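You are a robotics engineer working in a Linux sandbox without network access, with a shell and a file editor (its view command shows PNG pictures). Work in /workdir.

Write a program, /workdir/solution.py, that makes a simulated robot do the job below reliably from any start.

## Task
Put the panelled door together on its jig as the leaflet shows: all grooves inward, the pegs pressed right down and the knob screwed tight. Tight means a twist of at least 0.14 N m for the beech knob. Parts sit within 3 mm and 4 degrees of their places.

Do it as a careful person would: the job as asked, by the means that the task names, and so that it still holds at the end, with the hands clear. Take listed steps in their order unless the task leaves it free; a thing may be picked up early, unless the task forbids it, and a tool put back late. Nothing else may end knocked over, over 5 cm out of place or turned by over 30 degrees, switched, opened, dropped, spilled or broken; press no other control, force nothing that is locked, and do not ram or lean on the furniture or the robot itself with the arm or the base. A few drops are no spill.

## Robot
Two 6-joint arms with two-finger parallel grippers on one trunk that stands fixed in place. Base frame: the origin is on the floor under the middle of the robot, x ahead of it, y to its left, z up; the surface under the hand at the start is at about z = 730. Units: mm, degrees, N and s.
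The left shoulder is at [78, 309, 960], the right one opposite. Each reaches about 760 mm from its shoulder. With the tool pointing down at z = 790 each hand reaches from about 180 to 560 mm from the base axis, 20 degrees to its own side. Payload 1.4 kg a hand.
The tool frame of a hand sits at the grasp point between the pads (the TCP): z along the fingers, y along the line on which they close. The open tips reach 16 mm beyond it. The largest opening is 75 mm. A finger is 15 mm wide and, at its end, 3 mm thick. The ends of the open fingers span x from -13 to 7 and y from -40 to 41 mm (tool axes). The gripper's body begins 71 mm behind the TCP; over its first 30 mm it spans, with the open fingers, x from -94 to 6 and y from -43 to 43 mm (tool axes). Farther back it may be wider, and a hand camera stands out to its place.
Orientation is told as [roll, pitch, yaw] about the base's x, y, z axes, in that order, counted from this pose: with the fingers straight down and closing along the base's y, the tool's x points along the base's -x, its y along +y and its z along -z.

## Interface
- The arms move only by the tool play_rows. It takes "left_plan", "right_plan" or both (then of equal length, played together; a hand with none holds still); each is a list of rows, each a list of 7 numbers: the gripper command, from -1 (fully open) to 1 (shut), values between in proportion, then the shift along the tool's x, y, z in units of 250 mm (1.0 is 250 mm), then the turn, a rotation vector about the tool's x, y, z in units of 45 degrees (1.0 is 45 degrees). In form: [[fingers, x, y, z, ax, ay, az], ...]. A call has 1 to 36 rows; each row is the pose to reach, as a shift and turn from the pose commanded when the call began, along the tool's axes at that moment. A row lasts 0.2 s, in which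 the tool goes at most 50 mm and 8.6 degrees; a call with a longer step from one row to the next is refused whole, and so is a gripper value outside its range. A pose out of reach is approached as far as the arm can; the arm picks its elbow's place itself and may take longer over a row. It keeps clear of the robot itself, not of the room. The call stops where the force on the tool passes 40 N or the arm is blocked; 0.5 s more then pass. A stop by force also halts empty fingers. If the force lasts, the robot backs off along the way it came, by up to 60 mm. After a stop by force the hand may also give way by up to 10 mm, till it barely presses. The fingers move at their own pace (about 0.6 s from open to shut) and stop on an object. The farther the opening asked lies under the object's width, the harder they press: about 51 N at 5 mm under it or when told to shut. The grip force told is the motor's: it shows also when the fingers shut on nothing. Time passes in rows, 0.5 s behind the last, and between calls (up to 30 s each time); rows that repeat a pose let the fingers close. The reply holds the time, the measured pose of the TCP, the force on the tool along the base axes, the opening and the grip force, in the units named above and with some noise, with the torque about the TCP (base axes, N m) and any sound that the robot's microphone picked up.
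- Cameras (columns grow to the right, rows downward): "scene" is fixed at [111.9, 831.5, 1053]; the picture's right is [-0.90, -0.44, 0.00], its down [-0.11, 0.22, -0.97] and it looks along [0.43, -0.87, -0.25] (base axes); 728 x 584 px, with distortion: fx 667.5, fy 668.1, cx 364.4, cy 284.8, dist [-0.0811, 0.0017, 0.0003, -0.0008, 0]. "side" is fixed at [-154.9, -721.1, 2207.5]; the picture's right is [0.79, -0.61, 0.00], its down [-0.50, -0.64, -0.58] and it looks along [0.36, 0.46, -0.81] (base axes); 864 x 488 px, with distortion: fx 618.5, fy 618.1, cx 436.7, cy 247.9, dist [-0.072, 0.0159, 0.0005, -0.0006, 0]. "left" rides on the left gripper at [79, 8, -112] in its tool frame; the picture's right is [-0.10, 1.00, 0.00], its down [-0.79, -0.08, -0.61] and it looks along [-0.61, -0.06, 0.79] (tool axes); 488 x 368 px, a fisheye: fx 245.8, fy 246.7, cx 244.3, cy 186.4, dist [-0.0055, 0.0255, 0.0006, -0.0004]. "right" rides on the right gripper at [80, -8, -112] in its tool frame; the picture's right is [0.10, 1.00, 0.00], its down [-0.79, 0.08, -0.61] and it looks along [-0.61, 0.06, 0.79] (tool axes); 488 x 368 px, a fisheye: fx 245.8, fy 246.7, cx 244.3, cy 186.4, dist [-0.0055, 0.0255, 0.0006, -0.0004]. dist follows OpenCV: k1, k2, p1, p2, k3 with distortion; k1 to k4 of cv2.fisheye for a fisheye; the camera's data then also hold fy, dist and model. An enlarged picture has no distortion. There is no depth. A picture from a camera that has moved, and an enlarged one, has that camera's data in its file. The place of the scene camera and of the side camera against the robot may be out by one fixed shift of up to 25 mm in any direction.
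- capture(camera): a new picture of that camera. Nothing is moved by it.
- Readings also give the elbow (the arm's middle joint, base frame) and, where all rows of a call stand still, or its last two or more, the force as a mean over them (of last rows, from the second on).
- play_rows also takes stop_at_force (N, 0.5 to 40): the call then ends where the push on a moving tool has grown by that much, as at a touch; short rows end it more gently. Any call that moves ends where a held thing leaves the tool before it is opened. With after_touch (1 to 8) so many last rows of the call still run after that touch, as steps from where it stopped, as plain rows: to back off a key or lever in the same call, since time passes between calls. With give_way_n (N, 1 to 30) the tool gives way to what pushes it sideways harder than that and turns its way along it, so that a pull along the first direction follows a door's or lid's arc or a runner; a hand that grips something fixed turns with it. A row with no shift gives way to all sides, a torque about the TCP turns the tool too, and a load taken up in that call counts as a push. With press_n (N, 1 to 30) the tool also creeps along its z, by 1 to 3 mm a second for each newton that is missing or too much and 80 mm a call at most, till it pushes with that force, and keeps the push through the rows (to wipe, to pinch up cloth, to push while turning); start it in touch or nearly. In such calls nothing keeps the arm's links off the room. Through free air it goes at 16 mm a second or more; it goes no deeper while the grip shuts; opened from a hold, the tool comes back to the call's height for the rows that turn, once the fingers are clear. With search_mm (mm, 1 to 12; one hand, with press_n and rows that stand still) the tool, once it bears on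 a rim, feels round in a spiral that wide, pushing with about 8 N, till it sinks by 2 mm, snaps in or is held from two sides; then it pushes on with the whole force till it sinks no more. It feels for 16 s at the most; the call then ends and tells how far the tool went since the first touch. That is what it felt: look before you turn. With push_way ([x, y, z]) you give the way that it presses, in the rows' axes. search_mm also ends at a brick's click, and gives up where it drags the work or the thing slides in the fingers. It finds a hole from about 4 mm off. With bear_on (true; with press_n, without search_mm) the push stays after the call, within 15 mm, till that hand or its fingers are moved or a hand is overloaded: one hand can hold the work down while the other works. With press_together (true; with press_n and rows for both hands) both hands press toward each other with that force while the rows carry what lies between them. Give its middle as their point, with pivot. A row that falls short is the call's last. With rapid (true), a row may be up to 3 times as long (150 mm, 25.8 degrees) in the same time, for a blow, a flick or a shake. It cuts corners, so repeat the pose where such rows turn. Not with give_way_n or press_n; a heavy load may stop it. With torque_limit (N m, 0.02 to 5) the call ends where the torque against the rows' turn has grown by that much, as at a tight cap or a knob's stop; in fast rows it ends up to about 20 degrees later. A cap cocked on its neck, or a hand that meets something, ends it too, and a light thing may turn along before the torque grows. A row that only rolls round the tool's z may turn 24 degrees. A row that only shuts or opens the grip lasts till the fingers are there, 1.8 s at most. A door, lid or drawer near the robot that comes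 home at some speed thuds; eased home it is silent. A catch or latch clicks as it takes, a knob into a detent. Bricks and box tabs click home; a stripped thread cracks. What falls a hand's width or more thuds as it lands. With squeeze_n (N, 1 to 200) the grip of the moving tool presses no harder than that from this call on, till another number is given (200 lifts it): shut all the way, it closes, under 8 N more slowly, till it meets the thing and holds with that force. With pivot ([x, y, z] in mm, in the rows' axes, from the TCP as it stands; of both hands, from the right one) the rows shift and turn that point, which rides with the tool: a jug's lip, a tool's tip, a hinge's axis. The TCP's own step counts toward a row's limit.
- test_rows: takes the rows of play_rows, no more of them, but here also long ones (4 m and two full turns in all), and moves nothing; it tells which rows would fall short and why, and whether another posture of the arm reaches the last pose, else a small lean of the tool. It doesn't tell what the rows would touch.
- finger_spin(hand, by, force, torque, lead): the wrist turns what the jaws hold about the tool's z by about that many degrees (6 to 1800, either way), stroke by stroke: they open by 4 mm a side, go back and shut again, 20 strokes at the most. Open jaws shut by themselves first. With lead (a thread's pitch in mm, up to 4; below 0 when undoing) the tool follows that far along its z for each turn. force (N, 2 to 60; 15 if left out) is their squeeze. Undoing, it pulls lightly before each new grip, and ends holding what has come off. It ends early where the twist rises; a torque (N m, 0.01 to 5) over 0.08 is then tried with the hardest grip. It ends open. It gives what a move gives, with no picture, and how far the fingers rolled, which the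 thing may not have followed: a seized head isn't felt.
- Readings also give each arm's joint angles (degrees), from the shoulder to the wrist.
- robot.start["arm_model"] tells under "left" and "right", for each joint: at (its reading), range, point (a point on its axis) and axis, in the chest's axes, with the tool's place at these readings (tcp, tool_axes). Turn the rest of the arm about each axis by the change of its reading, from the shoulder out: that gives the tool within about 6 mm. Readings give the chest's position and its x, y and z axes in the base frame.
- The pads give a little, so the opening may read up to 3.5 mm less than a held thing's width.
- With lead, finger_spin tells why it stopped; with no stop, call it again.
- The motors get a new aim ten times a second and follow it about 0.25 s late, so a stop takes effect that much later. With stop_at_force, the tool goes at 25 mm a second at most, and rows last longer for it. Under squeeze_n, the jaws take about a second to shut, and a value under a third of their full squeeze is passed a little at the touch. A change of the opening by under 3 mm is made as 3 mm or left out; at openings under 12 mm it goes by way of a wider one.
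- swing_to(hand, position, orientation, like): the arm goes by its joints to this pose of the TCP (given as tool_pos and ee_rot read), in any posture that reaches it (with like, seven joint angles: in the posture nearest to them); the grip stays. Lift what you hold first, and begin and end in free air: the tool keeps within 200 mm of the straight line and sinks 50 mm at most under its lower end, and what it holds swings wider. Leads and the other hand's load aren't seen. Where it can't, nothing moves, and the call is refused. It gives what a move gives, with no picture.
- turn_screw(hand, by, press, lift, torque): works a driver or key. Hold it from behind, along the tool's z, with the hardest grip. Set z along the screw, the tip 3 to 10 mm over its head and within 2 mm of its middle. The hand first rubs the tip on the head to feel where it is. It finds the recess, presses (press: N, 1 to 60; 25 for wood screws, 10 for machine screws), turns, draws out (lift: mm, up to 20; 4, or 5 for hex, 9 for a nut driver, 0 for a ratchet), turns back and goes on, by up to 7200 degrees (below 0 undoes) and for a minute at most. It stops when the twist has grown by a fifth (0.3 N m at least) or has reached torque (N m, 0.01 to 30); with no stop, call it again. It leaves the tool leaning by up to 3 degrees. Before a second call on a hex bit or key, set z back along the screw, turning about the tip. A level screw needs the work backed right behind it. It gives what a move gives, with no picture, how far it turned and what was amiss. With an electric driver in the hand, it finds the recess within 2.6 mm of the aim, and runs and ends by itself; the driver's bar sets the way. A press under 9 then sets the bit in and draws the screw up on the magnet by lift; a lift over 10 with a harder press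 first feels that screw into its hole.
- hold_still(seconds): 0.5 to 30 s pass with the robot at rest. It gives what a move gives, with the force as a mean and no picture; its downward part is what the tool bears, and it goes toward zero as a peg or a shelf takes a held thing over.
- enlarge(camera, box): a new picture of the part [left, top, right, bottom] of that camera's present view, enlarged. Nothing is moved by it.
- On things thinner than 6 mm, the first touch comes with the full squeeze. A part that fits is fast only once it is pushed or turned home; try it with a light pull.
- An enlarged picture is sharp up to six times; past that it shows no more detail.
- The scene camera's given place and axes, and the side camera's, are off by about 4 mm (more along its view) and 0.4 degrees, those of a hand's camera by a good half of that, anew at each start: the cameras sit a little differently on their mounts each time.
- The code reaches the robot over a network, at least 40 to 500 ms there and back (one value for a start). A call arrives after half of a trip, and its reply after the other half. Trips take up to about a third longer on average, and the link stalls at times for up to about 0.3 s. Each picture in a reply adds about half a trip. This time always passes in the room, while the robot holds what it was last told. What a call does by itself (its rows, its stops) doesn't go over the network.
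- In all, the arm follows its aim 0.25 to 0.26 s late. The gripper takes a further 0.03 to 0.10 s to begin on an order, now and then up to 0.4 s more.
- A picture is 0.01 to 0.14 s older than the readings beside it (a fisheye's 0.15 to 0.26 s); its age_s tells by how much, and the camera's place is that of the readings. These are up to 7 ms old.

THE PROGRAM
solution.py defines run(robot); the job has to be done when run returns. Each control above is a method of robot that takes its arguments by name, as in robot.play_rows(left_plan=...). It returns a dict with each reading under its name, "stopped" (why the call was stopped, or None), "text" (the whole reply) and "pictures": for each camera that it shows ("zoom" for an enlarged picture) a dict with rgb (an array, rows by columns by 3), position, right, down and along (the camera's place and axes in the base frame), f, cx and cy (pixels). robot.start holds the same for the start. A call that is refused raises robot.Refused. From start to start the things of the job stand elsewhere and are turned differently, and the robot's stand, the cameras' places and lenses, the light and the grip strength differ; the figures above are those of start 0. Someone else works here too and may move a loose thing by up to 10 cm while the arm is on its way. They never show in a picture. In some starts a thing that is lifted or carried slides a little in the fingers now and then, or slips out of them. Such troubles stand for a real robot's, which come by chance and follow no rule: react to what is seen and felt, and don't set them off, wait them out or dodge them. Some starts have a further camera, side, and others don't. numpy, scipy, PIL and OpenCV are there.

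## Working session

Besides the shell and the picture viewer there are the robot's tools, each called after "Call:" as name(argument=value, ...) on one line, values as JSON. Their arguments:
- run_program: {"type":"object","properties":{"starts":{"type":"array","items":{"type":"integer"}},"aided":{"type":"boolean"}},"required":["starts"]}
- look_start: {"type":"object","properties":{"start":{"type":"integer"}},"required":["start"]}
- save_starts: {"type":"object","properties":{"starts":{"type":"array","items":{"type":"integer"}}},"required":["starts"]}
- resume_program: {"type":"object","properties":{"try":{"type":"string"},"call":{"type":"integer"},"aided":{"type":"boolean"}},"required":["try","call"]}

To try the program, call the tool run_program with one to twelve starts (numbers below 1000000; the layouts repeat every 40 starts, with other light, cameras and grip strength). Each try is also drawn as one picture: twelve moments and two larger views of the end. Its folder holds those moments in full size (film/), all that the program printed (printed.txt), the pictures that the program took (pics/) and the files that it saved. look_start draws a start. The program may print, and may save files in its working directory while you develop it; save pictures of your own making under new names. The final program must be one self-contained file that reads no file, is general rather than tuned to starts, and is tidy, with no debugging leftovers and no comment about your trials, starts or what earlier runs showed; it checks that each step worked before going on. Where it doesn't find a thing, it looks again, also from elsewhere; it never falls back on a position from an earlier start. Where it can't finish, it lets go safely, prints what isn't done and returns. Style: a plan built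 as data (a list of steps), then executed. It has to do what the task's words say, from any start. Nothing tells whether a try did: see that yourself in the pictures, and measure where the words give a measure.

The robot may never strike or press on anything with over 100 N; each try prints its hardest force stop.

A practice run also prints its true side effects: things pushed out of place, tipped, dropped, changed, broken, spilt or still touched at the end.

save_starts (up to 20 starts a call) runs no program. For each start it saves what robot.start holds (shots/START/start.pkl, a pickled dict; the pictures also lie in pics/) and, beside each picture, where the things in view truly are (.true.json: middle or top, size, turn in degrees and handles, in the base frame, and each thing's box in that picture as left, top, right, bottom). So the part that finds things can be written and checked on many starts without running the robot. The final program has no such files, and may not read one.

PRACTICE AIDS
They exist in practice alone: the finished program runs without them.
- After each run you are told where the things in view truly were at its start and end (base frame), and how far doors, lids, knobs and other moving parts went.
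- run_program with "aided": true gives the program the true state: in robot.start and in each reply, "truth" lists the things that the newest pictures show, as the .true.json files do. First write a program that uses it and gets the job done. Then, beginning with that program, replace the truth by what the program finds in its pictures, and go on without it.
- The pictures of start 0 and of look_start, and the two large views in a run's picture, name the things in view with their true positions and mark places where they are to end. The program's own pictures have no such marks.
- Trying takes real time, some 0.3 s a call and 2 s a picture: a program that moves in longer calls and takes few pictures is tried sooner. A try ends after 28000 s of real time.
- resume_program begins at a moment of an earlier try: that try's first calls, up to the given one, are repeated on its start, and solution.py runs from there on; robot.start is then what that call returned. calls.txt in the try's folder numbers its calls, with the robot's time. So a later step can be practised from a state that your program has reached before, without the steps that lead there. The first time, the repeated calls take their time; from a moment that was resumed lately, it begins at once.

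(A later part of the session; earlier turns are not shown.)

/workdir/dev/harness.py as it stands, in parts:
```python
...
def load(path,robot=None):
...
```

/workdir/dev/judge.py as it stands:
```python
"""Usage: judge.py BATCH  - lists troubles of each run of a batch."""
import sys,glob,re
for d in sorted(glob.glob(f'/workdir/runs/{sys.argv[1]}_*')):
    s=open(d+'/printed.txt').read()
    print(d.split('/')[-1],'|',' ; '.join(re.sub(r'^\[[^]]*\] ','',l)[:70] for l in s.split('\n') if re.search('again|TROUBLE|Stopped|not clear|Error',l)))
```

Call:
run_program(starts=[370,371,372,373,374,375,376,377,378,379,380,381])

```text
start 370: the program ran to its end; ended at 1553 s after 657 calls; force stops 0; side effects: none; picture: runs/067_start370/film.png
truly, at the start (base frame, mm): knob stile middle [532.0, 105.0, 766.0], turned -90.0 degrees; end rail middle [447.0, 327.0, 760.0], turned -90.0 degrees; end rail middle [447.0, 467.0, 760.0], turned -90.0 degrees; middle rail middle [447.0, 397.0, 760.0], turned -90.0 degrees; long muntin middle [309.0, 395.0, 760.0], turned -90.0 degrees; short muntin middle [247.0, 375.0, 760.0], turned -90.0 degrees; long panel middle [513.0, -180.0, 759.0], turned -90.0 degrees; short panel middle [337.0, -127.0, 759.0], turned -90.0 degrees; long panel middle [426.0, -180.0, 759.0], turned -90.0 degrees; short panel middle [337.0, -244.0, 759.0], turned -90.0 degrees; walnut peg middle [257.0, -100.0, 769.0], turned -90.0 degrees; walnut peg middle [257.0, -138.0, 769.0], turned -90.0 degrees; walnut peg middle [257.0, -176.0, 769.0], turned -90.0 degrees; walnut peg middle [257.0, -214.0, 769.0], turned -90.0 degrees; beech knob middle [257.0, -267.0, 765.0], turned -90.0 degrees; door jig board middle [385.0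, 105.0, 747.0], turned -90.0 degrees
truly, at the end (base frame, mm): knob stile middle [293.0, 104.0, 766.0], turned -90.0 degrees; end rail middle [374.0, -35.0, 760.0], turned -90.0 degrees; end rail middle [374.0, 245.0, 760.0], turned 90.0 degrees; middle rail middle [374.0, 131.0, 760.0], turned -90.0 degrees; long muntin middle [374.0, 49.0, 760.0], turned 90.0 degrees; short muntin middle [374.0, 187.0, 760.0], turned 90.0 degrees; long panel middle [336.0, 49.0, 759.0], turned -90.0 degrees; short panel middle [412.0, 187.0, 759.0], turned -90.0 degrees; long panel middle [412.0, 48.0, 759.0], turned -90.0 degrees; short panel middle [336.0, 187.0, 759.0], turned -90.0 degrees; walnut peg middle [296.0, 242.0, 770.0], turned -104.0 degrees; walnut peg middle [452.0, 242.0, 770.0], turned -151.0 degrees; walnut peg middle [296.0, -34.0, 770.0], turned -75.0 degrees; walnut peg middle [452.0, -34.0, 770.0], turned -180.0 degrees; beech knob middle [293.0, 130.0, 785.0], turned -130.0 degrees; door jig board middle [385.0, 105.0, 747.0], turned -90.0 degrees
[647 1523s] The knob is tight: the wrist reads 0.26 N m.
real 3005 s 0@0 1@6 2@19 3@46 4@70 5@112 6@158 7@202 8@243 9@284 10@323 11@360 12@424 13@458 14@482 15@510 16@533 17@553 18@648 19@652

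start 371: the program ran to its end; ended at 1873 s after 772 calls; force stops 0; side effects: none; picture: runs/067_start371/film.png
truly, at the start (base frame, mm): knob stile middle [582.0, 5.0, 766.0], turned -90.0 degrees; end rail middle [497.0, 227.0, 760.0], turned -90.0 degrees; end rail middle [497.0, 367.0, 760.0], turned -90.0 degrees; middle rail middle [497.0, 297.0, 760.0], turned -90.0 degrees; long muntin middle [359.0, 295.0, 760.0], turned -90.0 degrees; short muntin middle [297.0, 275.0, 760.0], turned -90.0 degrees; long panel middle [563.0, -280.0, 759.0], turned -90.0 degrees; short panel middle [387.0, -227.0, 759.0], turned -90.0 degrees; long panel middle [476.0, -280.0, 759.0], turned -90.0 degrees; short panel middle [387.0, -344.0, 759.0], turned -90.0 degrees; walnut peg middle [307.0, -200.0, 769.0], turned -90.0 degrees; walnut peg middle [307.0, -238.0, 769.0], turned -90.0 degrees; walnut peg middle [307.0, -276.0, 769.0], turned -90.0 degrees; walnut peg middle [307.0, -314.0, 769.0], turned -90.0 degrees; beech knob middle [307.0, -367.0, 765.0], turned -90.0 degrees; door jig board middle [435.0, 5.0, 747.0], turned -90.0 degrees
truly, at the end (base frame, mm): knob stile middle [342.0, 5.0, 766.0], turned -90.0 degrees; end rail middle [423.0, -135.0, 760.0], turned -90.0 degrees; end rail middle [424.0, 145.0, 760.0], turned 90.0 degrees; middle rail middle [423.0, 31.0, 760.0], turned -90.0 degrees; long muntin middle [424.0, -51.0, 760.0], turned -90.0 degrees; short muntin middle [424.0, 87.0, 760.0], turned -90.0 degrees; long panel middle [385.0, -51.0, 759.0], turned 90.0 degrees; short panel middle [462.0, 87.0, 759.0], turned -90.0 degrees; long panel middle [462.0, -51.0, 759.0], turned -90.0 degrees; short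 panel middle [386.0, 87.0, 759.0], turned 90.0 degrees; walnut peg middle [502.0, 143.0, 770.0], turned -30.0 degrees; walnut peg middle [346.0, 143.0, 770.0], turned -166.0 degrees; walnut peg middle [345.0, -133.0, 770.0], turned -61.0 degrees; walnut peg middle [501.0, -133.0, 770.0], turned -165.0 degrees; beech knob middle [342.0, 31.0, 785.0], turned -90.0 degrees
[144 354s]   !! play_rows stopped in row 14 (right hand): the held thing left the tool None
[145 355s] first short panel: the short panel slipped out of the fingers. Trying again.
[255 616s]   !! play_rows stopped in row 7 (left hand): the held thing left the tool None
[256 618s] long muntin: the long muntin slipped out of the fingers. Trying again.
[433 1024s]   !! play_rows stopped in row 17 (right hand): the held thing left the tool None
[434 1026s] second long panel: the long panel slipped out of the fingers. Trying again.
[757 1811s] The knob is tight: the wrist reads 0.28 N m.
real 3276 s 0@0 1@6 2@19 3@64 4@91 5@135 6@204 7@248 8@309 9@384 10@422 11@492 12@532 13@556 14@586 15@609 16@634 17@652 18@758 19@765

start 372: the program ran to its end; ended at 1673 s after 688 calls; force stops 0; side effects: none; picture: runs/067_start372/film.png
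truly, at the start (base frame, mm): knob stile middle [582.0, 105.0, 766.0], turned -90.0 degrees; end rail middle [497.0, 327.0, 760.0], turned -90.0 degrees; end rail middle [497.0, 467.0, 760.0], turned -90.0 degrees; middle rail middle [497.0, 397.0, 760.0], turned -90.0 degrees; long muntin middle [359.0, 395.0, 760.0], turned -90.0 degrees; short muntin middle [297.0, 375.0, 760.0], turned -90.0 degrees; long panel middle [563.0, -180.0, 759.0], turned -90.0 degrees; short panel middle [387.0, -127.0, 759.0], turned -90.0 degrees; long panel middle [476.0, -180.0, 759.0], turned -90.0 degrees; short panel middle [387.0, -244.0, 759.0], turned -90.0 degrees; walnut peg middle [307.0, -100.0, 769.0], turned -90.0 degrees; walnut peg middle [307.0, -138.0, 769.0], turned -90.0 degrees; walnut peg middle [307.0, -176.0, 769.0], turned -90.0 degrees; walnut peg middle [307.0, -214.0, 769.0], turned -90.0 degrees; beech knob middle [307.0, -267.0, 765.0], turned -90.0 degrees; door jig board middle [435.0, 105.0, 747.0], turned -90.0 degrees
truly, at the end (base frame, mm): knob stile middle [343.0, 105.0, 766.0], turned -90.0 degrees; end rail middle [424.0, -34.0, 760.0], turned -90.0 degrees; end rail middle [424.0, 246.0, 760.0], turned 90.0 degrees; middle rail middle [424.0, 131.0, 760.0], turned -90.0 degrees; long muntin middle [424.0, 50.0, 760.0], turned 90.0 degrees; short muntin middle [424.0, 188.0, 760.0], turned 90.0 degrees; long panel middle [385.0, 50.0, 759.0], turned 90.0 degrees; short panel middle [463.0, 188.0, 759.0], turned -90.0 degrees; long panel middle [462.0, 49.0, 759.0], turned -90.0 degrees; short panel middle [386.0, 188.0, 759.0], turned -90.0 degrees; walnut peg middle [346.0, 243.0, 770.0], turned 45.0 degrees; walnut peg middle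 [502.0, 243.0, 770.0], turned -15.0 degrees; walnut peg middle [502.0, -33.0, 770.0], turned 164.0 degrees; walnut peg middle [346.0, -33.0, 770.0], turned -58.0 degrees; beech knob middle [343.0, 131.0, 785.0], turned -148.0 degrees; door jig board middle [435.0, 105.0, 747.0], turned -90.0 degrees
[678 1642s] The knob is tight: the wrist reads 0.25 N m.
real 3191 s 0@0 1@6 2@18 3@44 4@69 5@113 6@155 7@211 8@258 9@298 10@352 11@389 12@432 13@465 14@500 15@533 16@566 17@586 18@679 19@683

start 373: the program ran to its end; ended at 1998 s after 749 calls; force stops 0; side effects: none; picture: runs/067_start373/film.png
truly, at the start (base frame, mm): knob stile middle [482.0, 5.0, 766.0], turned -90.0 degrees; end rail middle [397.0, 227.0, 760.0], turned -90.0 degrees; end rail middle [397.0, 367.0, 760.0], turned -90.0 degrees; middle rail middle [397.0, 297.0, 760.0], turned -90.0 degrees; long muntin middle [259.0, 295.0, 760.0], turned -90.0 degrees; short muntin middle [197.0, 275.0, 760.0], turned -90.0 degrees; long panel middle [463.0, -280.0, 759.0], turned -90.0 degrees; short panel middle [287.0, -227.0, 759.0], turned -90.0 degrees; long panel middle [376.0, -280.0, 759.0], turned -90.0 degrees; short panel middle [287.0, -344.0, 759.0], turned -90.0 degrees; walnut peg middle [207.0, -200.0, 769.0], turned -90.0 degrees; walnut peg middle [207.0, -238.0, 769.0], turned -90.0 degrees; walnut peg middle [207.0, -276.0, 769.0], turned -90.0 degrees; walnut peg middle [207.0, -314.0, 769.0], turned -90.0 degrees; beech knob middle [207.0, -367.0, 765.0], turned -90.0 degrees; door jig board middle [335.0, 5.0, 747.0], turned -90.0 degrees
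truly, at the end (base frame, mm): knob stile middle [242.0, 5.0, 766.0], turned -90.0 degrees; end rail middle [323.0, -135.0, 760.0], turned -90.0 degrees; end rail middle [324.0, 145.0, 760.0], turned 90.0 degrees; middle rail middle [324.0, 31.0, 760.0], turned -90.0 degrees; long muntin middle [324.0, -51.0, 760.0], turned 90.0 degrees; short muntin middle [324.0, 87.0, 760.0], turned -90.0 degrees; long panel middle [285.0, -51.0, 759.0], turned -90.0 degrees; short panel middle [362.0, 87.0, 759.0], turned -90.0 degrees; long panel middle [362.0, -51.0, 759.0], turned -90.0 degrees; short panel middle [285.0, 87.0, 759.0], turned 90.0 degrees; walnut peg middle [246.0, 143.0, 770.0], turned -162.0 degrees; walnut peg middle [402.0, 143.0, 770.0], turned -105.0 degrees; walnut peg middle [245.0, -133.0, 770.0], turned -60.0 degrees; walnut peg middle [401.0, -133.0, 770.0], turned -91.0 degrees; beech knob middle [242.0, 31.0, 785.0], turned -31.0 degrees
[288 749s]   !! play_rows stopped in row 5 (left hand): the held thing left the tool None
[289 751s] short muntin: the short muntin slipped out of the fingers. Trying again.
[405 1056s]   !! play_rows stopped in row 9 (right hand): the held thing left the tool None
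[406 1058s] second long panel: the long panel slipped out of the fingers. Trying again.
[734 1934s] The knob is tight: the wrist reads 0.27 N m.
real 3574 s 0@0 1@6 2@19 3@44 4@69 5@110 6@157 7@205 8@269 9@340 10@386 11@456 12@483 13@520 14@542 15@566 16@599 17@620 18@735 19@742

start 374: the program ran to its end; ended at 1700 s after 739 calls; force stops 0; side effects: none; picture: runs/067_start374/film.png
truly, at the start (base frame, mm): knob stile middle [582.0, 105.0, 766.0], turned -90.0 degrees; end rail middle [497.0, 327.0, 760.0], turned -90.0 degrees; end rail middle [497.0, 467.0, 760.0], turned -90.0 degrees; middle rail middle [497.0, 397.0, 760.0], turned -90.0 degrees; long muntin middle [359.0, 395.0, 760.0], turned -90.0 degrees; short muntin middle [297.0, 375.0, 760.0], turned -90.0 degrees; long panel middle [563.0, -180.0, 759.0], turned -90.0 degrees; short panel middle [387.0, -127.0, 759.0], turned -90.0 degrees; long panel middle [476.0, -180.0, 759.0], turned -90.0 degrees; short panel middle [387.0, -244.0, 759.0], turned -90.0 degrees; walnut peg middle [307.0, -100.0, 769.0], turned -90.0 degrees; walnut peg middle [307.0, -138.0, 769.0], turned -90.0 degrees; walnut peg middle [307.0, -176.0, 769.0], turned -90.0 degrees; walnut peg middle [307.0, -214.0, 769.0], turned -90.0 degrees; beech knob middle [307.0, -267.0, 765.0], turned -90.0 degrees; door jig board middle [435.0, 105.0, 747.0], turned -90.0 degrees
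truly, at the end (base frame, mm): knob stile middle [342.0, 105.0, 766.0], turned -90.0 degrees; end rail middle [423.0, -35.0, 760.0], turned -90.0 degrees; end rail middle [424.0, 245.0, 760.0], turned 90.0 degrees; middle rail middle [424.0, 131.0, 760.0], turned -90.0 degrees; long muntin middle [424.0, 49.0, 760.0], turned 90.0 degrees; short muntin middle [424.0, 187.0, 760.0], turned 90.0 degrees; long panel middle [385.0, 49.0, 759.0], turned 90.0 degrees; short panel middle [463.0, 187.0, 759.0], turned -90.0 degrees; long panel middle [462.0, 49.0, 759.0], turned -90.0 degrees; short panel middle [386.0, 187.0, 759.0], turned -90.0 degrees; walnut peg middle [346.0, 243.0, 770.0], turned 43.0 degrees; walnut peg middle [502.0, 243.0, 770.0], turned 149.0 degrees; walnut peg middle [345.0, -33.0, 770.0], turned -75.0 degrees; walnut peg middle [502.0, -33.0, 770.0], turned 30.0 degrees; beech knob middle [342.0, 131.0, 785.0], turned 65.0 degrees; door jig board middle [435.0, 105.0, 747.0], turned -90.0 degrees
[174 419s]   !! play_rows stopped in row 7 (right hand): the held thing left the tool None
[175 421s] first long panel: the long panel slipped out of the fingers. Trying again.
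[729 1671s] The knob is tight: the wrist reads 0.25 N m.
real 3120 s 0@0 1@6 2@20 3@52 4@78 5@122 6@167 7@239 8@276 9@314 10@390 11@450 12@503 13@538 14@573 15@597 16@621 17@639 18@730 19@734

start 375: the program ran to its end; ended at 1386 s after 609 calls; force stops 0; side effects: none; picture: runs/067_start375/film.png
truly, at the start (base frame, mm): knob stile middle [582.0, 105.0, 766.0], turned -90.0 degrees; end rail middle [497.0, 327.0, 760.0], turned -90.0 degrees; end rail middle [497.0, 467.0, 760.0], turned -90.0 degrees; middle rail middle [497.0, 397.0, 760.0], turned -90.0 degrees; long muntin middle [359.0, 395.0, 760.0], turned -90.0 degrees; short muntin middle [297.0, 375.0, 760.0], turned -90.0 degrees; long panel middle [563.0, -180.0, 759.0], turned -90.0 degrees; short panel middle [387.0, -127.0, 759.0], turned -90.0 degrees; long panel middle [476.0, -180.0, 759.0], turned -90.0 degrees; short panel middle [387.0, -244.0, 759.0], turned -90.0 degrees; walnut peg middle [307.0, -100.0, 769.0], turned -90.0 degrees; walnut peg middle [307.0, -138.0, 769.0], turned -90.0 degrees; walnut peg middle [307.0, -176.0, 769.0], turned -90.0 degrees; walnut peg middle [307.0, -214.0, 769.0], turned -90.0 degrees; beech knob middle [307.0, -267.0, 765.0], turned -90.0 degrees; door jig board middle [435.0, 105.0, 747.0], turned -90.0 degrees
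truly, at the end (base frame, mm): knob stile middle [342.0, 106.0, 766.0], turned -90.0 degrees; end rail middle [423.0, -35.0, 760.0], turned -90.0 degrees; end rail middle [424.0, 245.0, 760.0], turned 90.0 degrees; middle rail middle [423.0, 131.0, 760.0], turned -90.0 degrees; long muntin middle [424.0, 49.0, 760.0], turned 90.0 degrees; short muntin middle [424.0, 187.0, 760.0], turned 90.0 degrees; long panel middle [385.0, 49.0, 759.0], turned 90.0 degrees; short panel middle [463.0, 187.0, 759.0], turned -90.0 degrees; long panel middle [462.0, 49.0, 759.0], turned -90.0 degrees; short panel middle [386.0, 187.0, 759.0], turned -90.0 degrees; walnut peg middle [346.0, 244.0, 770.0], turned -136.0 degrees; walnut peg middle [502.0, 242.0, 770.0], turned -75.0 degrees; walnut peg middle [345.0, -32.0, 770.0], turned -77.0 degrees; walnut peg middle [501.0, -34.0, 770.0], turned 30.0 degrees; beech knob middle [342.0, 132.0, 785.0], turned 65.0 degrees; door jig board middle [435.0, 105.0, 747.0], turned -90.0 degrees
[599 1358s] The knob is tight: the wrist reads 0.26 N m.
real 2747 s 0@0 1@6 2@18 3@44 4@67 5@109 6@151 7@195 8@236 9@275 10@310 11@346 12@373 13@396 14@433 15@466 16@489 17@510 18@600 19@604

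start 376: the program ran to its end; ended at 2329 s after 974 calls; force stops 0; side effects: none; picture: runs/067_start376/film.png
truly, at the start (base frame, mm): knob stile middle [532.0, -45.0, 766.0], turned -90.0 degrees; end rail middle [447.0, 177.0, 760.0], turned -90.0 degrees; end rail middle [447.0, 317.0, 760.0], turned -90.0 degrees; middle rail middle [447.0, 247.0, 760.0], turned -90.0 degrees; long muntin middle [309.0, 245.0, 760.0], turned -90.0 degrees; short muntin middle [247.0, 225.0, 760.0], turned -90.0 degrees; long panel middle [513.0, -330.0, 759.0], turned -90.0 degrees; short panel middle [337.0, -277.0, 759.0], turned -90.0 degrees; long panel middle [426.0, -330.0, 759.0], turned -90.0 degrees; short panel middle [337.0, -394.0, 759.0], turned -90.0 degrees; walnut peg middle [257.0, -250.0, 769.0], turned -90.0 degrees; walnut peg middle [257.0, -288.0, 769.0], turned -90.0 degrees; walnut peg middle [257.0, -326.0, 769.0], turned -90.0 degrees; walnut peg middle [257.0, -364.0, 769.0], turned -90.0 degrees; beech knob middle [257.0, -417.0, 765.0], turned -90.0 degrees; door jig board middle [385.0, -45.0, 747.0], turned -90.0 degrees
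truly, at the end (base frame, mm): knob stile middle [292.0, -46.0, 766.0], turned -90.0 degrees; end rail middle [373.0, -186.0, 760.0], turned -90.0 degrees; end rail middle [374.0, 95.0, 760.0], turned 90.0 degrees; middle rail middle [374.0, -20.0, 760.0], turned -90.0 degrees; long muntin middle [374.0, -102.0, 760.0], turned -90.0 degrees; short muntin middle [374.0, 36.0, 760.0], turned -89.0 degrees; long panel middle [336.0, -102.0, 759.0], turned -89.0 degrees; short panel middle [335.0, 36.0, 759.0], turned -90.0 degrees; long panel middle [412.0, -102.0, 759.0], turned 90.0 degrees; short panel middle [412.0, 36.0, 759.0], turned 91.0 degrees; walnut peg middle [452.0, 93.0, 770.0], turned 59.0 degrees; walnut peg middle [295.0, -184.0, 770.0], turned -61.0 degrees; walnut peg middle [452.0, -183.0, 770.0], turned -30.0 degrees; walnut peg middle [296.0, 92.0, 770.0], turned 74.0 degrees; beech knob middle [293.0, -20.0, 785.0], turned -14.0 degrees
[76 234s]   !! play_rows stopped in row 14 (left hand): the held thing left the tool None
[77 236s] middle rail: the middle rail slipped out of the fingers. Trying again.
[381 1011s]   !! play_rows stopped in row 15 (right hand): the held thing left the tool None
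[382 1013s] second long panel: the long panel slipped out of the fingers. Trying again.
[927 2188s] knob screwed tight: the knob does not get tight. Trying again.
[959 2265s] The knob is tight: the wrist reads 0.29 N m.
real 4225 s 0@0 1@6 2@18 3@65 4@109 5@153 6@198 7@246 8@288 9@336 10@372 11@430 12@456 13@480 14@521 15@553 16@578 17@598 18@960 19@967

start 377: the program ran to its end; ended at 1594 s after 695 calls; force stops 0; side effects: none; picture: runs/067_start377/film.png
truly, at the start (base frame, mm): knob stile middle [582.0, 55.0, 766.0], turned -90.0 degrees; end rail middle [497.0, 277.0, 760.0], turned -90.0 degrees; end rail middle [497.0, 417.0, 760.0], turned -90.0 degrees; middle rail middle [497.0, 347.0, 760.0], turned -90.0 degrees; long muntin middle [359.0, 345.0, 760.0], turned -90.0 degrees; short muntin middle [297.0, 325.0, 760.0], turned -90.0 degrees; long panel middle [563.0, -230.0, 759.0], turned -90.0 degrees; short panel middle [387.0, -177.0, 759.0], turned -90.0 degrees; long panel middle [476.0, -230.0, 759.0], turned -90.0 degrees; short panel middle [387.0, -294.0, 759.0], turned -90.0 degrees; walnut peg middle [307.0, -150.0, 769.0], turned -90.0 degrees; walnut peg middle [307.0, -188.0, 769.0], turned -90.0 degrees; walnut peg middle [307.0, -226.0, 769.0], turned -90.0 degrees; walnut peg middle [307.0, -264.0, 769.0], turned -90.0 degrees; beech knob middle [307.0, -317.0, 765.0], turned -90.0 degrees; door jig board middle [435.0, 55.0, 747.0], turned -90.0 degrees
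truly, at the end (base frame, mm): knob stile middle [342.0, 56.0, 766.0], turned -90.0 degrees; end rail middle [423.0, -84.0, 760.0], turned -90.0 degrees; end rail middle [424.0, 196.0, 760.0], turned 90.0 degrees; middle rail middle [423.0, 82.0, 760.0], turned -90.0 degrees; long muntin middle [424.0, -1.0, 760.0], turned 90.0 degrees; short muntin middle [424.0, 137.0, 760.0], turned 90.0 degrees; long panel middle [385.0, 0.0, 759.0], turned 90.0 degrees; short panel middle [462.0, 137.0, 759.0], turned -90.0 degrees; long panel middle [462.0, -1.0, 759.0], turned -90.0 degrees; short panel middle [386.0, 138.0, 759.0], turned -90.0 degrees; walnut peg middle [346.0, 194.0, 770.0], turned -165.0 degrees; walnut peg middle [502.0, 193.0, 770.0], turned 165.0 degrees; walnut peg middle [345.0, -82.0, 770.0], turned -76.0 degrees; walnut peg middle [501.0, -83.0, 770.0], turned 32.0 degrees; beech knob middle [342.0, 82.0, 785.0], turned 79.0 degrees
[681 1541s] The knob is tight: the wrist reads 0.24 N m.
real 3022 s 0@0 1@6 2@19 3@45 4@69 5@111 6@175 7@220 8@262 9@303 10@339 11@387 12@426 13@460 14@485 15@518 16@551 17@570 18@682 19@688

start 378: the program ran to its end; ended at 1801 s after 771 calls; force stops 0; side effects: none; picture: runs/067_start378/film.png
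truly, at the start (base frame, mm): knob stile middle [582.0, 5.0, 766.0], turned -90.0 degrees; end rail middle [497.0, 227.0, 760.0], turned -90.0 degrees; end rail middle [497.0, 367.0, 760.0], turned -90.0 degrees; middle rail middle [497.0, 297.0, 760.0], turned -90.0 degrees; long muntin middle [359.0, 295.0, 760.0], turned -90.0 degrees; short muntin middle [297.0, 275.0, 760.0], turned -90.0 degrees; long panel middle [563.0, -280.0, 759.0], turned -90.0 degrees; short panel middle [387.0, -227.0, 759.0], turned -90.0 degrees; long panel middle [476.0, -280.0, 759.0], turned -90.0 degrees; short panel middle [387.0, -344.0, 759.0], turned -90.0 degrees; walnut peg middle [307.0, -200.0, 769.0], turned -90.0 degrees; walnut peg middle [307.0, -238.0, 769.0], turned -90.0 degrees; walnut peg middle [307.0, -276.0, 769.0], turned -90.0 degrees; walnut peg middle [307.0, -314.0, 769.0], turned -90.0 degrees; beech knob middle [307.0, -367.0, 765.0], turned -90.0 degrees; door jig board middle [435.0, 5.0, 747.0], turned -90.0 degrees
truly, at the end (base frame, mm): knob stile middle [343.0, 5.0, 766.0], turned -90.0 degrees; end rail middle [424.0, -135.0, 760.0], turned -90.0 degrees; end rail middle [424.0, 145.0, 760.0], turned 90.0 degrees; middle rail middle [424.0, 31.0, 760.0], turned -90.0 degrees; long muntin middle [424.0, -50.0, 760.0], turned -90.0 degrees; short muntin middle [425.0, 87.0, 760.0], turned -90.0 degrees; long panel middle [386.0, -50.0, 759.0], turned 90.0 degrees; short panel middle [463.0, 88.0, 759.0], turned 90.0 degrees; long panel middle [462.0, -50.0, 759.0], turned -90.0 degrees; short panel middle [386.0, 88.0, 759.0], turned 90.0 degrees; walnut peg middle [502.0, 143.0, 770.0], turned -31.0 degrees; walnut peg middle [346.0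, 143.0, 770.0], turned -165.0 degrees; walnut peg middle [502.0, -133.0, 770.0], turned 180.0 degrees; walnut peg middle [346.0, -133.0, 770.0], turned -60.0 degrees; beech knob middle [343.0, 31.0, 785.0], turned -102.0 degrees
[305 705s]   !! play_rows stopped in row 5 (left hand): the held thing left the tool None
[306 707s] short muntin: the short muntin slipped out of the fingers. Trying again.
[423 982s]   !! play_rows stopped in row 16 (right hand): the held thing left the tool None
[424 983s] second long panel: the long panel slipped out of the fingers. Trying again.
[757 1748s] The knob is tight: the wrist reads 0.24 N m.
real 3255 s 0@0 1@6 2@19 3@72 4@98 5@141 6@204 7@259 8@296 9@357 10@403 11@475 12@512 13@536 14@574 15@609 16@645 17@666 18@758 19@764

start 379: the program ran to its end; ended at 1836 s after 792 calls; force stops 0; side effects: none; picture: runs/067_start379/film.png
truly, at the start (base frame, mm): knob stile middle [632.0, 5.0, 766.0], turned -90.0 degrees; end rail middle [547.0, 227.0, 760.0], turned -90.0 degrees; end rail middle [547.0, 367.0, 760.0], turned -90.0 degrees; middle rail middle [547.0, 297.0, 760.0], turned -90.0 degrees; long muntin middle [409.0, 295.0, 760.0], turned -90.0 degrees; short muntin middle [347.0, 275.0, 760.0], turned -90.0 degrees; long panel middle [613.0, -280.0, 759.0], turned -90.0 degrees; short panel middle [437.0, -227.0, 759.0], turned -90.0 degrees; long panel middle [526.0, -280.0, 759.0], turned -90.0 degrees; short panel middle [437.0, -344.0, 759.0], turned -90.0 degrees; walnut peg middle [357.0, -200.0, 769.0], turned -90.0 degrees; walnut peg middle [357.0, -238.0, 769.0], turned -90.0 degrees; walnut peg middle [357.0, -276.0, 769.0], turned -90.0 degrees; walnut peg middle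 [357.0, -314.0, 769.0], turned -90.0 degrees; beech knob middle [357.0, -367.0, 765.0], turned -90.0 degrees; door jig board middle [485.0, 5.0, 747.0], turned -90.0 degrees
truly, at the end (base frame, mm): knob stile middle [393.0, 5.0, 766.0], turned -90.0 degrees; end rail middle [474.0, -134.0, 760.0], turned -90.0 degrees; end rail middle [474.0, 146.0, 760.0], turned 90.0 degrees; middle rail middle [474.0, 32.0, 760.0], turned -90.0 degrees; long muntin middle [474.0, -50.0, 760.0], turned 90.0 degrees; short muntin middle [474.0, 88.0, 760.0], turned -90.0 degrees; long panel middle [436.0, -50.0, 759.0], turned -90.0 degrees; short panel middle [512.0, 88.0, 759.0], turned 90.0 degrees; long panel middle [512.0, -51.0, 759.0], turned 90.0 degrees; short panel middle [436.0, 88.0, 759.0], turned 90.0 degrees; walnut peg middle [395.0, 143.0, 770.0], turned -162.0 degrees; walnut peg middle [552.0, 143.0, 770.0], turned 87.0 degrees; walnut peg middle [396.0, -133.0, 770.0], turned -75.0 degrees; walnut peg middle [552.0, -133.0, 770.0], turned -169.0 degrees; beech knob middle [393.0, 31.0, 785.0], turned -138.0 degrees
[158 396s]   !! play_rows stopped in row 7 (left hand): the held thing left the tool None
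[159 398s] first short panel: the short panel slipped out of the fingers. Trying again.
[778 1783s] The knob is tight: the wrist reads 0.33 N m.
real 3309 s 0@0 1@6 2@19 3@62 4@88 5@132 6@216 7@275 8@315 9@363 10@404 11@453 12@501 13@536 14@588 15@614 16@647 17@667 18@779 19@785

start 380: the program ran to its end; ended at 1630 s after 678 calls; force stops 0; side effects: none; picture: runs/067_start380/film.png
truly, at the start (base frame, mm): knob stile middle [532.0, 55.0, 766.0], turned -90.0 degrees; end rail middle [447.0, 277.0, 760.0], turned -90.0 degrees; end rail middle [447.0, 417.0, 760.0], turned -90.0 degrees; middle rail middle [447.0, 347.0, 760.0], turned -90.0 degrees; long muntin middle [309.0, 345.0, 760.0], turned -90.0 degrees; short muntin middle [247.0, 325.0, 760.0], turned -90.0 degrees; long panel middle [513.0, -230.0, 759.0], turned -90.0 degrees; short panel middle [337.0, -177.0, 759.0], turned -90.0 degrees; long panel middle [426.0, -230.0, 759.0], turned -90.0 degrees; short panel middle [337.0, -294.0, 759.0], turned -90.0 degrees; walnut peg middle [257.0, -150.0, 769.0], turned -90.0 degrees; walnut peg middle [257.0, -188.0, 769.0], turned -90.0 degrees; walnut peg middle [257.0, -226.0, 769.0], turned -90.0 degrees; walnut peg middle [257.0, -264.0, 769.0], turned -90.0 degrees; beech knob middle [257.0, -317.0, 765.0], turned -90.0 degrees; door jig board middle [385.0, 55.0, 747.0], turned -90.0 degrees
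truly, at the end (base frame, mm): knob stile middle [292.0, 55.0, 766.0], turned -90.0 degrees; end rail middle [374.0, -85.0, 760.0], turned -90.0 degrees; end rail middle [374.0, 195.0, 760.0], turned 90.0 degrees; middle rail middle [374.0, 81.0, 760.0], turned -90.0 degrees; long muntin middle [374.0, -1.0, 760.0], turned 90.0 degrees; short muntin middle [374.0, 137.0, 760.0], turned 90.0 degrees; long panel middle [335.0, -1.0, 759.0], turned -90.0 degrees; short panel middle [412.0, 137.0, 759.0], turned -90.0 degrees; long panel middle [412.0, -1.0, 759.0], turned -90.0 degrees; short panel middle [336.0, 137.0, 759.0], turned -90.0 degrees; walnut peg middle [296.0, 193.0, 770.0], turned -150.0 degrees; walnut peg middle [452.0, 193.0, 770.0], turned 150.0 degrees; walnut peg middle [452.0, -83.0, 770.0], turned -31.0 degrees; walnut peg middle [295.0, -83.0, 770.0], turned -62.0 degrees; beech knob middle [293.0, 81.0, 785.0], turned 46.0 degrees
[52 157s]   !! play_rows stopped in row 7 (left hand): the held thing left the tool None
[53 159s] middle rail: the middle rail slipped out of the fingers. Trying again.
[179 447s]   !! play_rows stopped in row 7 (right hand): the held thing left the tool None
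[180 449s] first long panel: the long panel slipped out of the fingers. Trying again.
[663 1570s] The knob is tight: the wrist reads 0.24 N m.
real 2965 s 0@0 1@6 2@19 3@46 4@80 5@124 6@170 7@235 8@274 9@313 10@351 11@387 12@415 13@446 14@469 15@503 16@536 17@556 18@664 19@671

start 381: the program ran to its end; ended at 1738 s after 758 calls; force stops 0; side effects: none; picture: runs/067_start381/film.png
truly, at the start (base frame, mm): knob stile middle [482.0, 105.0, 766.0], turned -90.0 degrees; end rail middle [397.0, 327.0, 760.0], turned -90.0 degrees; end rail middle [397.0, 467.0, 760.0], turned -90.0 degrees; middle rail middle [397.0, 397.0, 760.0], turned -90.0 degrees; long muntin middle [259.0, 395.0, 760.0], turned -90.0 degrees; short muntin middle [197.0, 375.0, 760.0], turned -90.0 degrees; long panel middle [463.0, -180.0, 759.0], turned -90.0 degrees; short panel middle [287.0, -127.0, 759.0], turned -90.0 degrees; long panel middle [376.0, -180.0, 759.0], turned -90.0 degrees; short panel middle [287.0, -244.0, 759.0], turned -90.0 degrees; walnut peg middle [207.0, -100.0, 769.0], turned -90.0 degrees; walnut peg middle [207.0, -138.0, 769.0], turned -90.0 degrees; walnut peg middle [207.0, -176.0, 769.0], turned -90.0 degrees; walnut peg middle [207.0, -214.0, 769.0], turned -90.0 degrees; beech knob middle [207.0, -267.0, 765.0], turned -90.0 degrees; door jig board middle [335.0, 105.0, 747.0], turned -90.0 degrees
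truly, at the end (base frame, mm): knob stile middle [242.0, 105.0, 766.0], turned -90.0 degrees; end rail middle [324.0, -35.0, 760.0], turned -90.0 degrees; end rail middle [324.0, 245.0, 760.0], turned 90.0 degrees; middle rail middle [324.0, 131.0, 760.0], turned -90.0 degrees; long muntin middle [324.0, 49.0, 760.0], turned 90.0 degrees; short muntin middle [324.0, 187.0, 760.0], turned 90.0 degrees; long panel middle [286.0, 49.0, 759.0], turned -90.0 degrees; short panel middle [362.0, 187.0, 759.0], turned -90.0 degrees; long panel middle [362.0, 49.0, 759.0], turned -90.0 degrees; short panel middle [285.0, 187.0, 759.0], turned 90.0 degrees; walnut peg middle [245.0, 243.0, 770.0], turned -77.0 degrees; walnut peg middle [402.0, 243.0, 770.0], turned -135.0 degrees; walnut peg middle [245.0, -33.0, 770.0], turned -136.0 degrees; walnut peg middle [402.0, -33.0, 770.0], turned -166.0 degrees; beech knob middle [242.0, 131.0, 785.0], turned -91.0 degrees; door jig board middle [335.0, 105.0, 747.0], turned -90.0 degrees
[748 1710s] The knob is tight: the wrist reads 0.27 N m.
real 3318 s 0@0 1@6 2@19 3@51 4@77 5@123 6@167 7@211 8@253 9@320 10@388 11@449 12@488 13@523 14@556 15@596 16@633 17@654 18@749 19@753
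```

```bash
cd /workdir; cat solution.py; python3 dev/judge.py 067 | cut -c1-220; sed -n '/===== 16/,$p' runs/067_start376/trace.txt | sed 's/corr \[[^]]*\]//' | cut -c1-150 | awk 'NR<16 || NR%6==0' | head -50
```

```text
import sys;sys.path.insert(0,'/workdir/dev')
from harness import *
def run(robot): steps(robot,tries=8)
067_start370 | 
067_start371 | first short panel: the short panel slipped out of the fingers. Trying  ; long muntin: the long muntin slipped out of the fingers. Trying again. ; second long panel: the long panel slipped out of the finger
067_start372 | 
067_start373 | short muntin: the short muntin slipped out of the fingers. Trying agai ; second long panel: the long panel slipped out of the fingers. Trying a
067_start374 | first long panel: the long panel slipped out of the fingers. Trying ag
067_start375 | 
067_start376 | middle rail: the middle rail slipped out of the fingers. Trying again. ; second long panel: the long panel slipped out of the fingers. Trying a ; knob screwed tight: the knob does not get tight. Trying aga
067_start377 | 
067_start378 | short muntin: the short muntin slipped out of the fingers. Trying agai ; second long panel: the long panel slipped out of the fingers. Trying a
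067_start379 | first short panel: the short panel slipped out of the fingers. Trying 
067_start380 | middle rail: the middle rail slipped out of the fingers. Trying again. ; first long panel: the long panel slipped out of the fingers. Trying ag
067_start381 | 
[578 1477s] ===== 16 knob on its stud
[578 1477s] > pick knob right off0 tilt0
[581 1486s]  look r (-128.1 -372.4 58.4|-0.1 0.2 -30.3)  k:54/0.96/0.9 F(-128.0 -372.3 0.0|0.0 0.0 -0.5) [1.1 0.9 0.1] 50.4
[584 1496s] < pick True
[585 1496s]  look r (-125.9 -373.5 58.6|-0.1 -0.0 -30.7)  k:10/1.00/1.0 L(-127.3 -372.8 29.0|-0.3 -0.3 -30.6) [-0.1 -0.2 -0.7] 28.7
[587 1503s]  look r (-89.0 -0.6 77.5|0.1 -0.2 45.1)  k:0/0.00/0.0 L(-90.0 -1.7 48.0|0.3 -0.5 45.2) [ 0.5 -0.1  0.5] 28.7
[588 1506s]   tap aim [-93.6  -1.8  12. ] got [-93.   -0.7  19.3] [0.8, 0.3, 6.7]
[590 1506s]  look r (-92.6 1.0 49.1|0.1 0.4 45.3)  k:0/0.00/0.0 L(-94.0 -0.1 19.5|0.3 0.2 45.3) [0.8 0.3 6.7] 28.7
[592 1513s]   tap aim [-93.8  27.6  23. ] got [-93.5  27.3  31.1] [-2.4, -0.6, 5.1]
[593 1515s]   tap aim [-93.8  28.1  23. ] got [-92.6  29.5  31.1] [0.5, -0.1, 6.0]
[594 1518s]   tap aim [-94.3  27.4  23. ] got [-93.3  28.   25.5] [-0.2, 0.8, 4.1]
[598 1527s] DONE 16 knob on its stud (from 578) (-93.4 28.3 24.0|0.0 0.0 0.0)
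[598 1527s] ===== 17 knob screwed tight
[601 1534s]  look r (-92.8 27.6 80.3|-0.3 0.1 119.7)  k:19/0.53/0.5 F(-93.4 28.3 24.0|0.0 0.0 0.0) [-0.1  0.4  0.7] 49.8
[604 1548s]   !! play_rows stopped in row 15 (right hand): the torque grew by the amount asked None
[630 1600s]   !! play_rows stopped in row 15 (right hand): the torque grew by the amount asked None
[679 1695s]  look r (-95.4 28.6 49.7|-0.2 0.1 119.9)  hs:42/0.76/0.5 mr:48/0.65/0.3 k:21/0.19/0.0 F(-93.6 28.1 22.5|0.0 0.0 0.0) [ 0.1 -0.2 -0.2] 50.0
[714 1781s]  look r (-92.3 28.3 48.7|-0.2 0.0 104.9)  mr:46/0.70/0.4 k:17/0.18/0.1 F(-93.7 28.0 21.4|0.0 0.0 0.0) [ 0.4 -0.2 -0.1] 49.8
[761 1867s]  look r (-92.6 28.2 47.2|-0.4 0.1 104.9)  mr:46/0.65/0.3 k:16/0.19/0.1 F(-93.6 28.0 20.8|0.0 0.0 0.0) [ 0.1  0.2 -0.6] 50.0
[809 1960s]  look r (-92.7 28.6 48.0|-0.2 0.1 104.8)  mr:46/0.70/0.4 k:16/0.19/0.1 F(-93.6 28.0 20.0|0.0 0.0 0.0) [ 0.1 -0.4 -0.7] 49.8
[856 2057s]   !! play_rows stopped in row 14 (right hand): the torque grew by the amount asked None
[903 2147s]   !! play_rows stopped in row 14 (right hand): the torque grew by the amount asked None
[937 2222s]  look r (11.2 -79.9 132.6|-0.1 -0.5 -0.1)  k:5/1.00/1.0 F(-93.5 27.9 20.0|0.0 0.0 0.0) [-0.6 -0.4 -0.3] 59.7
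[960 2268s] ===== 18 squaring the door
[973 2322s]  look r (11.3 -78.1 134.1|0.1 -0.4 -0.3)  k:8/1.00/1.0 F(-93.5 27.9 20.0|0.0 0.0 0.0) [-0.3 -0.6  0.5] 49.6
```

```bash
cd /workdir; python3 - <<'E'
import pickle,numpy as np
L=pickle.load(open('runs/067_start376/log.pkl','rb'))
out=[]
for n,k,kw,r in L:
    if 598<n<700 and k=='play_rows':
        rows=kw.get('right_plan') or kw.get('left_plan')
        if 'torque_limit' in kw or (rows[0][0]>0.9 and len(rows)>2):
            out.append(f"{n}:{'T' if 'torque_limit' in kw else 'f'}{len(rows)} yaw{r['right_ee_rot'][2]:.0f} m{r['right_moment'][2]:.2f}{'S' if r.get('stopped') else ''}")
print(' | '.join(out[:70]))
print([r['text'][:420] for n,k,kw,r in L if n==604][0])
print([r['right_joint angles'] for n,k,kw,r in L if n in (603,604)])
E
for f in runs/06[57]_*/trace.txt; do echo -n "$(grep -c 'torque grew' $f) "; done
```

```text
604:T22 yaw14 m-0.02S | 613:f3 yaw102 m0.01 | 614:f3 yaw99 m0.00 | 615:f3 yaw97 m-0.01 | 616:f3 yaw94 m-0.01 | 617:f3 yaw92 m0.01 | 618:f3 yaw89 m0.03 | 619:f3 yaw87 m0.05 | 620:f3 yaw84 m0.01 | 621:f3 yaw82 m-0.01 | 622:f3 yaw80 m0.02 | 623:f3 yaw77 m0.00 | 624:f3 yaw74 m0.02 | 630:T22 yaw19 m-0.03S | 636:f3 yaw102 m0.02 | 637:f3 yaw99 m0.01 | 638:f3 yaw97 m0.02 | 639:f3 yaw94 m0.02 | 640:f3 yaw92 m0.05 | 641:f3 yaw89 m-0.03 | 642:f3 yaw87 m0.06 | 643:f3 yaw84 m0.02 | 644:f3 yaw82 m0.00 | 645:f3 yaw80 m0.01 | 646:f3 yaw77 m-0.01 | 647:f3 yaw74 m0.02 | 653:T22 yaw-31 m0.02 | 658:T22 yaw23 m-0.02S | 664:f3 yaw102 m-0.01 | 665:f3 yaw99 m0.03 | 666:f3 yaw97 m0.03 | 667:f3 yaw94 m-0.04 | 668:f3 yaw92 m0.01 | 669:f3 yaw89 m0.01 | 670:f3 yaw87 m0.04 | 671:f3 yaw85 m0.01 | 672:f3 yaw82 m0.05 | 673:f3 yaw79 m0.01 | 674:f3 yaw77 m0.00 | 675:f3 yaw74 m0.00 | 681:T22 yaw-31 m-0.03 | 686:T22 yaw9 m-0.02S | 693:f3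 yaw102 m0.01 | 694:f3 yaw99 m0.03 | 695:f3 yaw97 m-0.01 | 696:f3 yaw94 m0.01 | 697:f3 yaw92 m0.02 | 698:f3 yaw90 m0.06 | 699:f3 yaw87 m0.02
time: 1548.0
left_tool_pos: [273.0, 424.0, 1001.1]
left_ee_rot: [3.2, 0.4, -3.2]
left_ft_force: [0.4, -0.1, 0.1]
left_moment: [0.01, 0.02, -0.02]
left_finger_gap: 0.0
left_gripper_force: 42.9
left_joint angles: [-23.5, 1.7, 0.0, 98.2, 79.0, 93.1, -26.8]
left_elbow: [85.8, 311.1, 1224.1]
right_tool_pos: [297.3, -30.3, 806.1]
right_ee_rot: [-1.4, 4.5, 14.3]
right_ft_force: [-1.0, -1.2, -1.4]
right_moment: [-0.06, 0.04,
[[54.4, 36.8, 0.0, 97.7, 50.1, 88.8, -64.7], [44.7, 40.8, 0.0, 90.8, 53.0, 89.0, 30.2]]
1 1 1 1 1 1 1 1 1 0 1 1 1 1 1 1 1 1 15 1 1 1 1 1 
```

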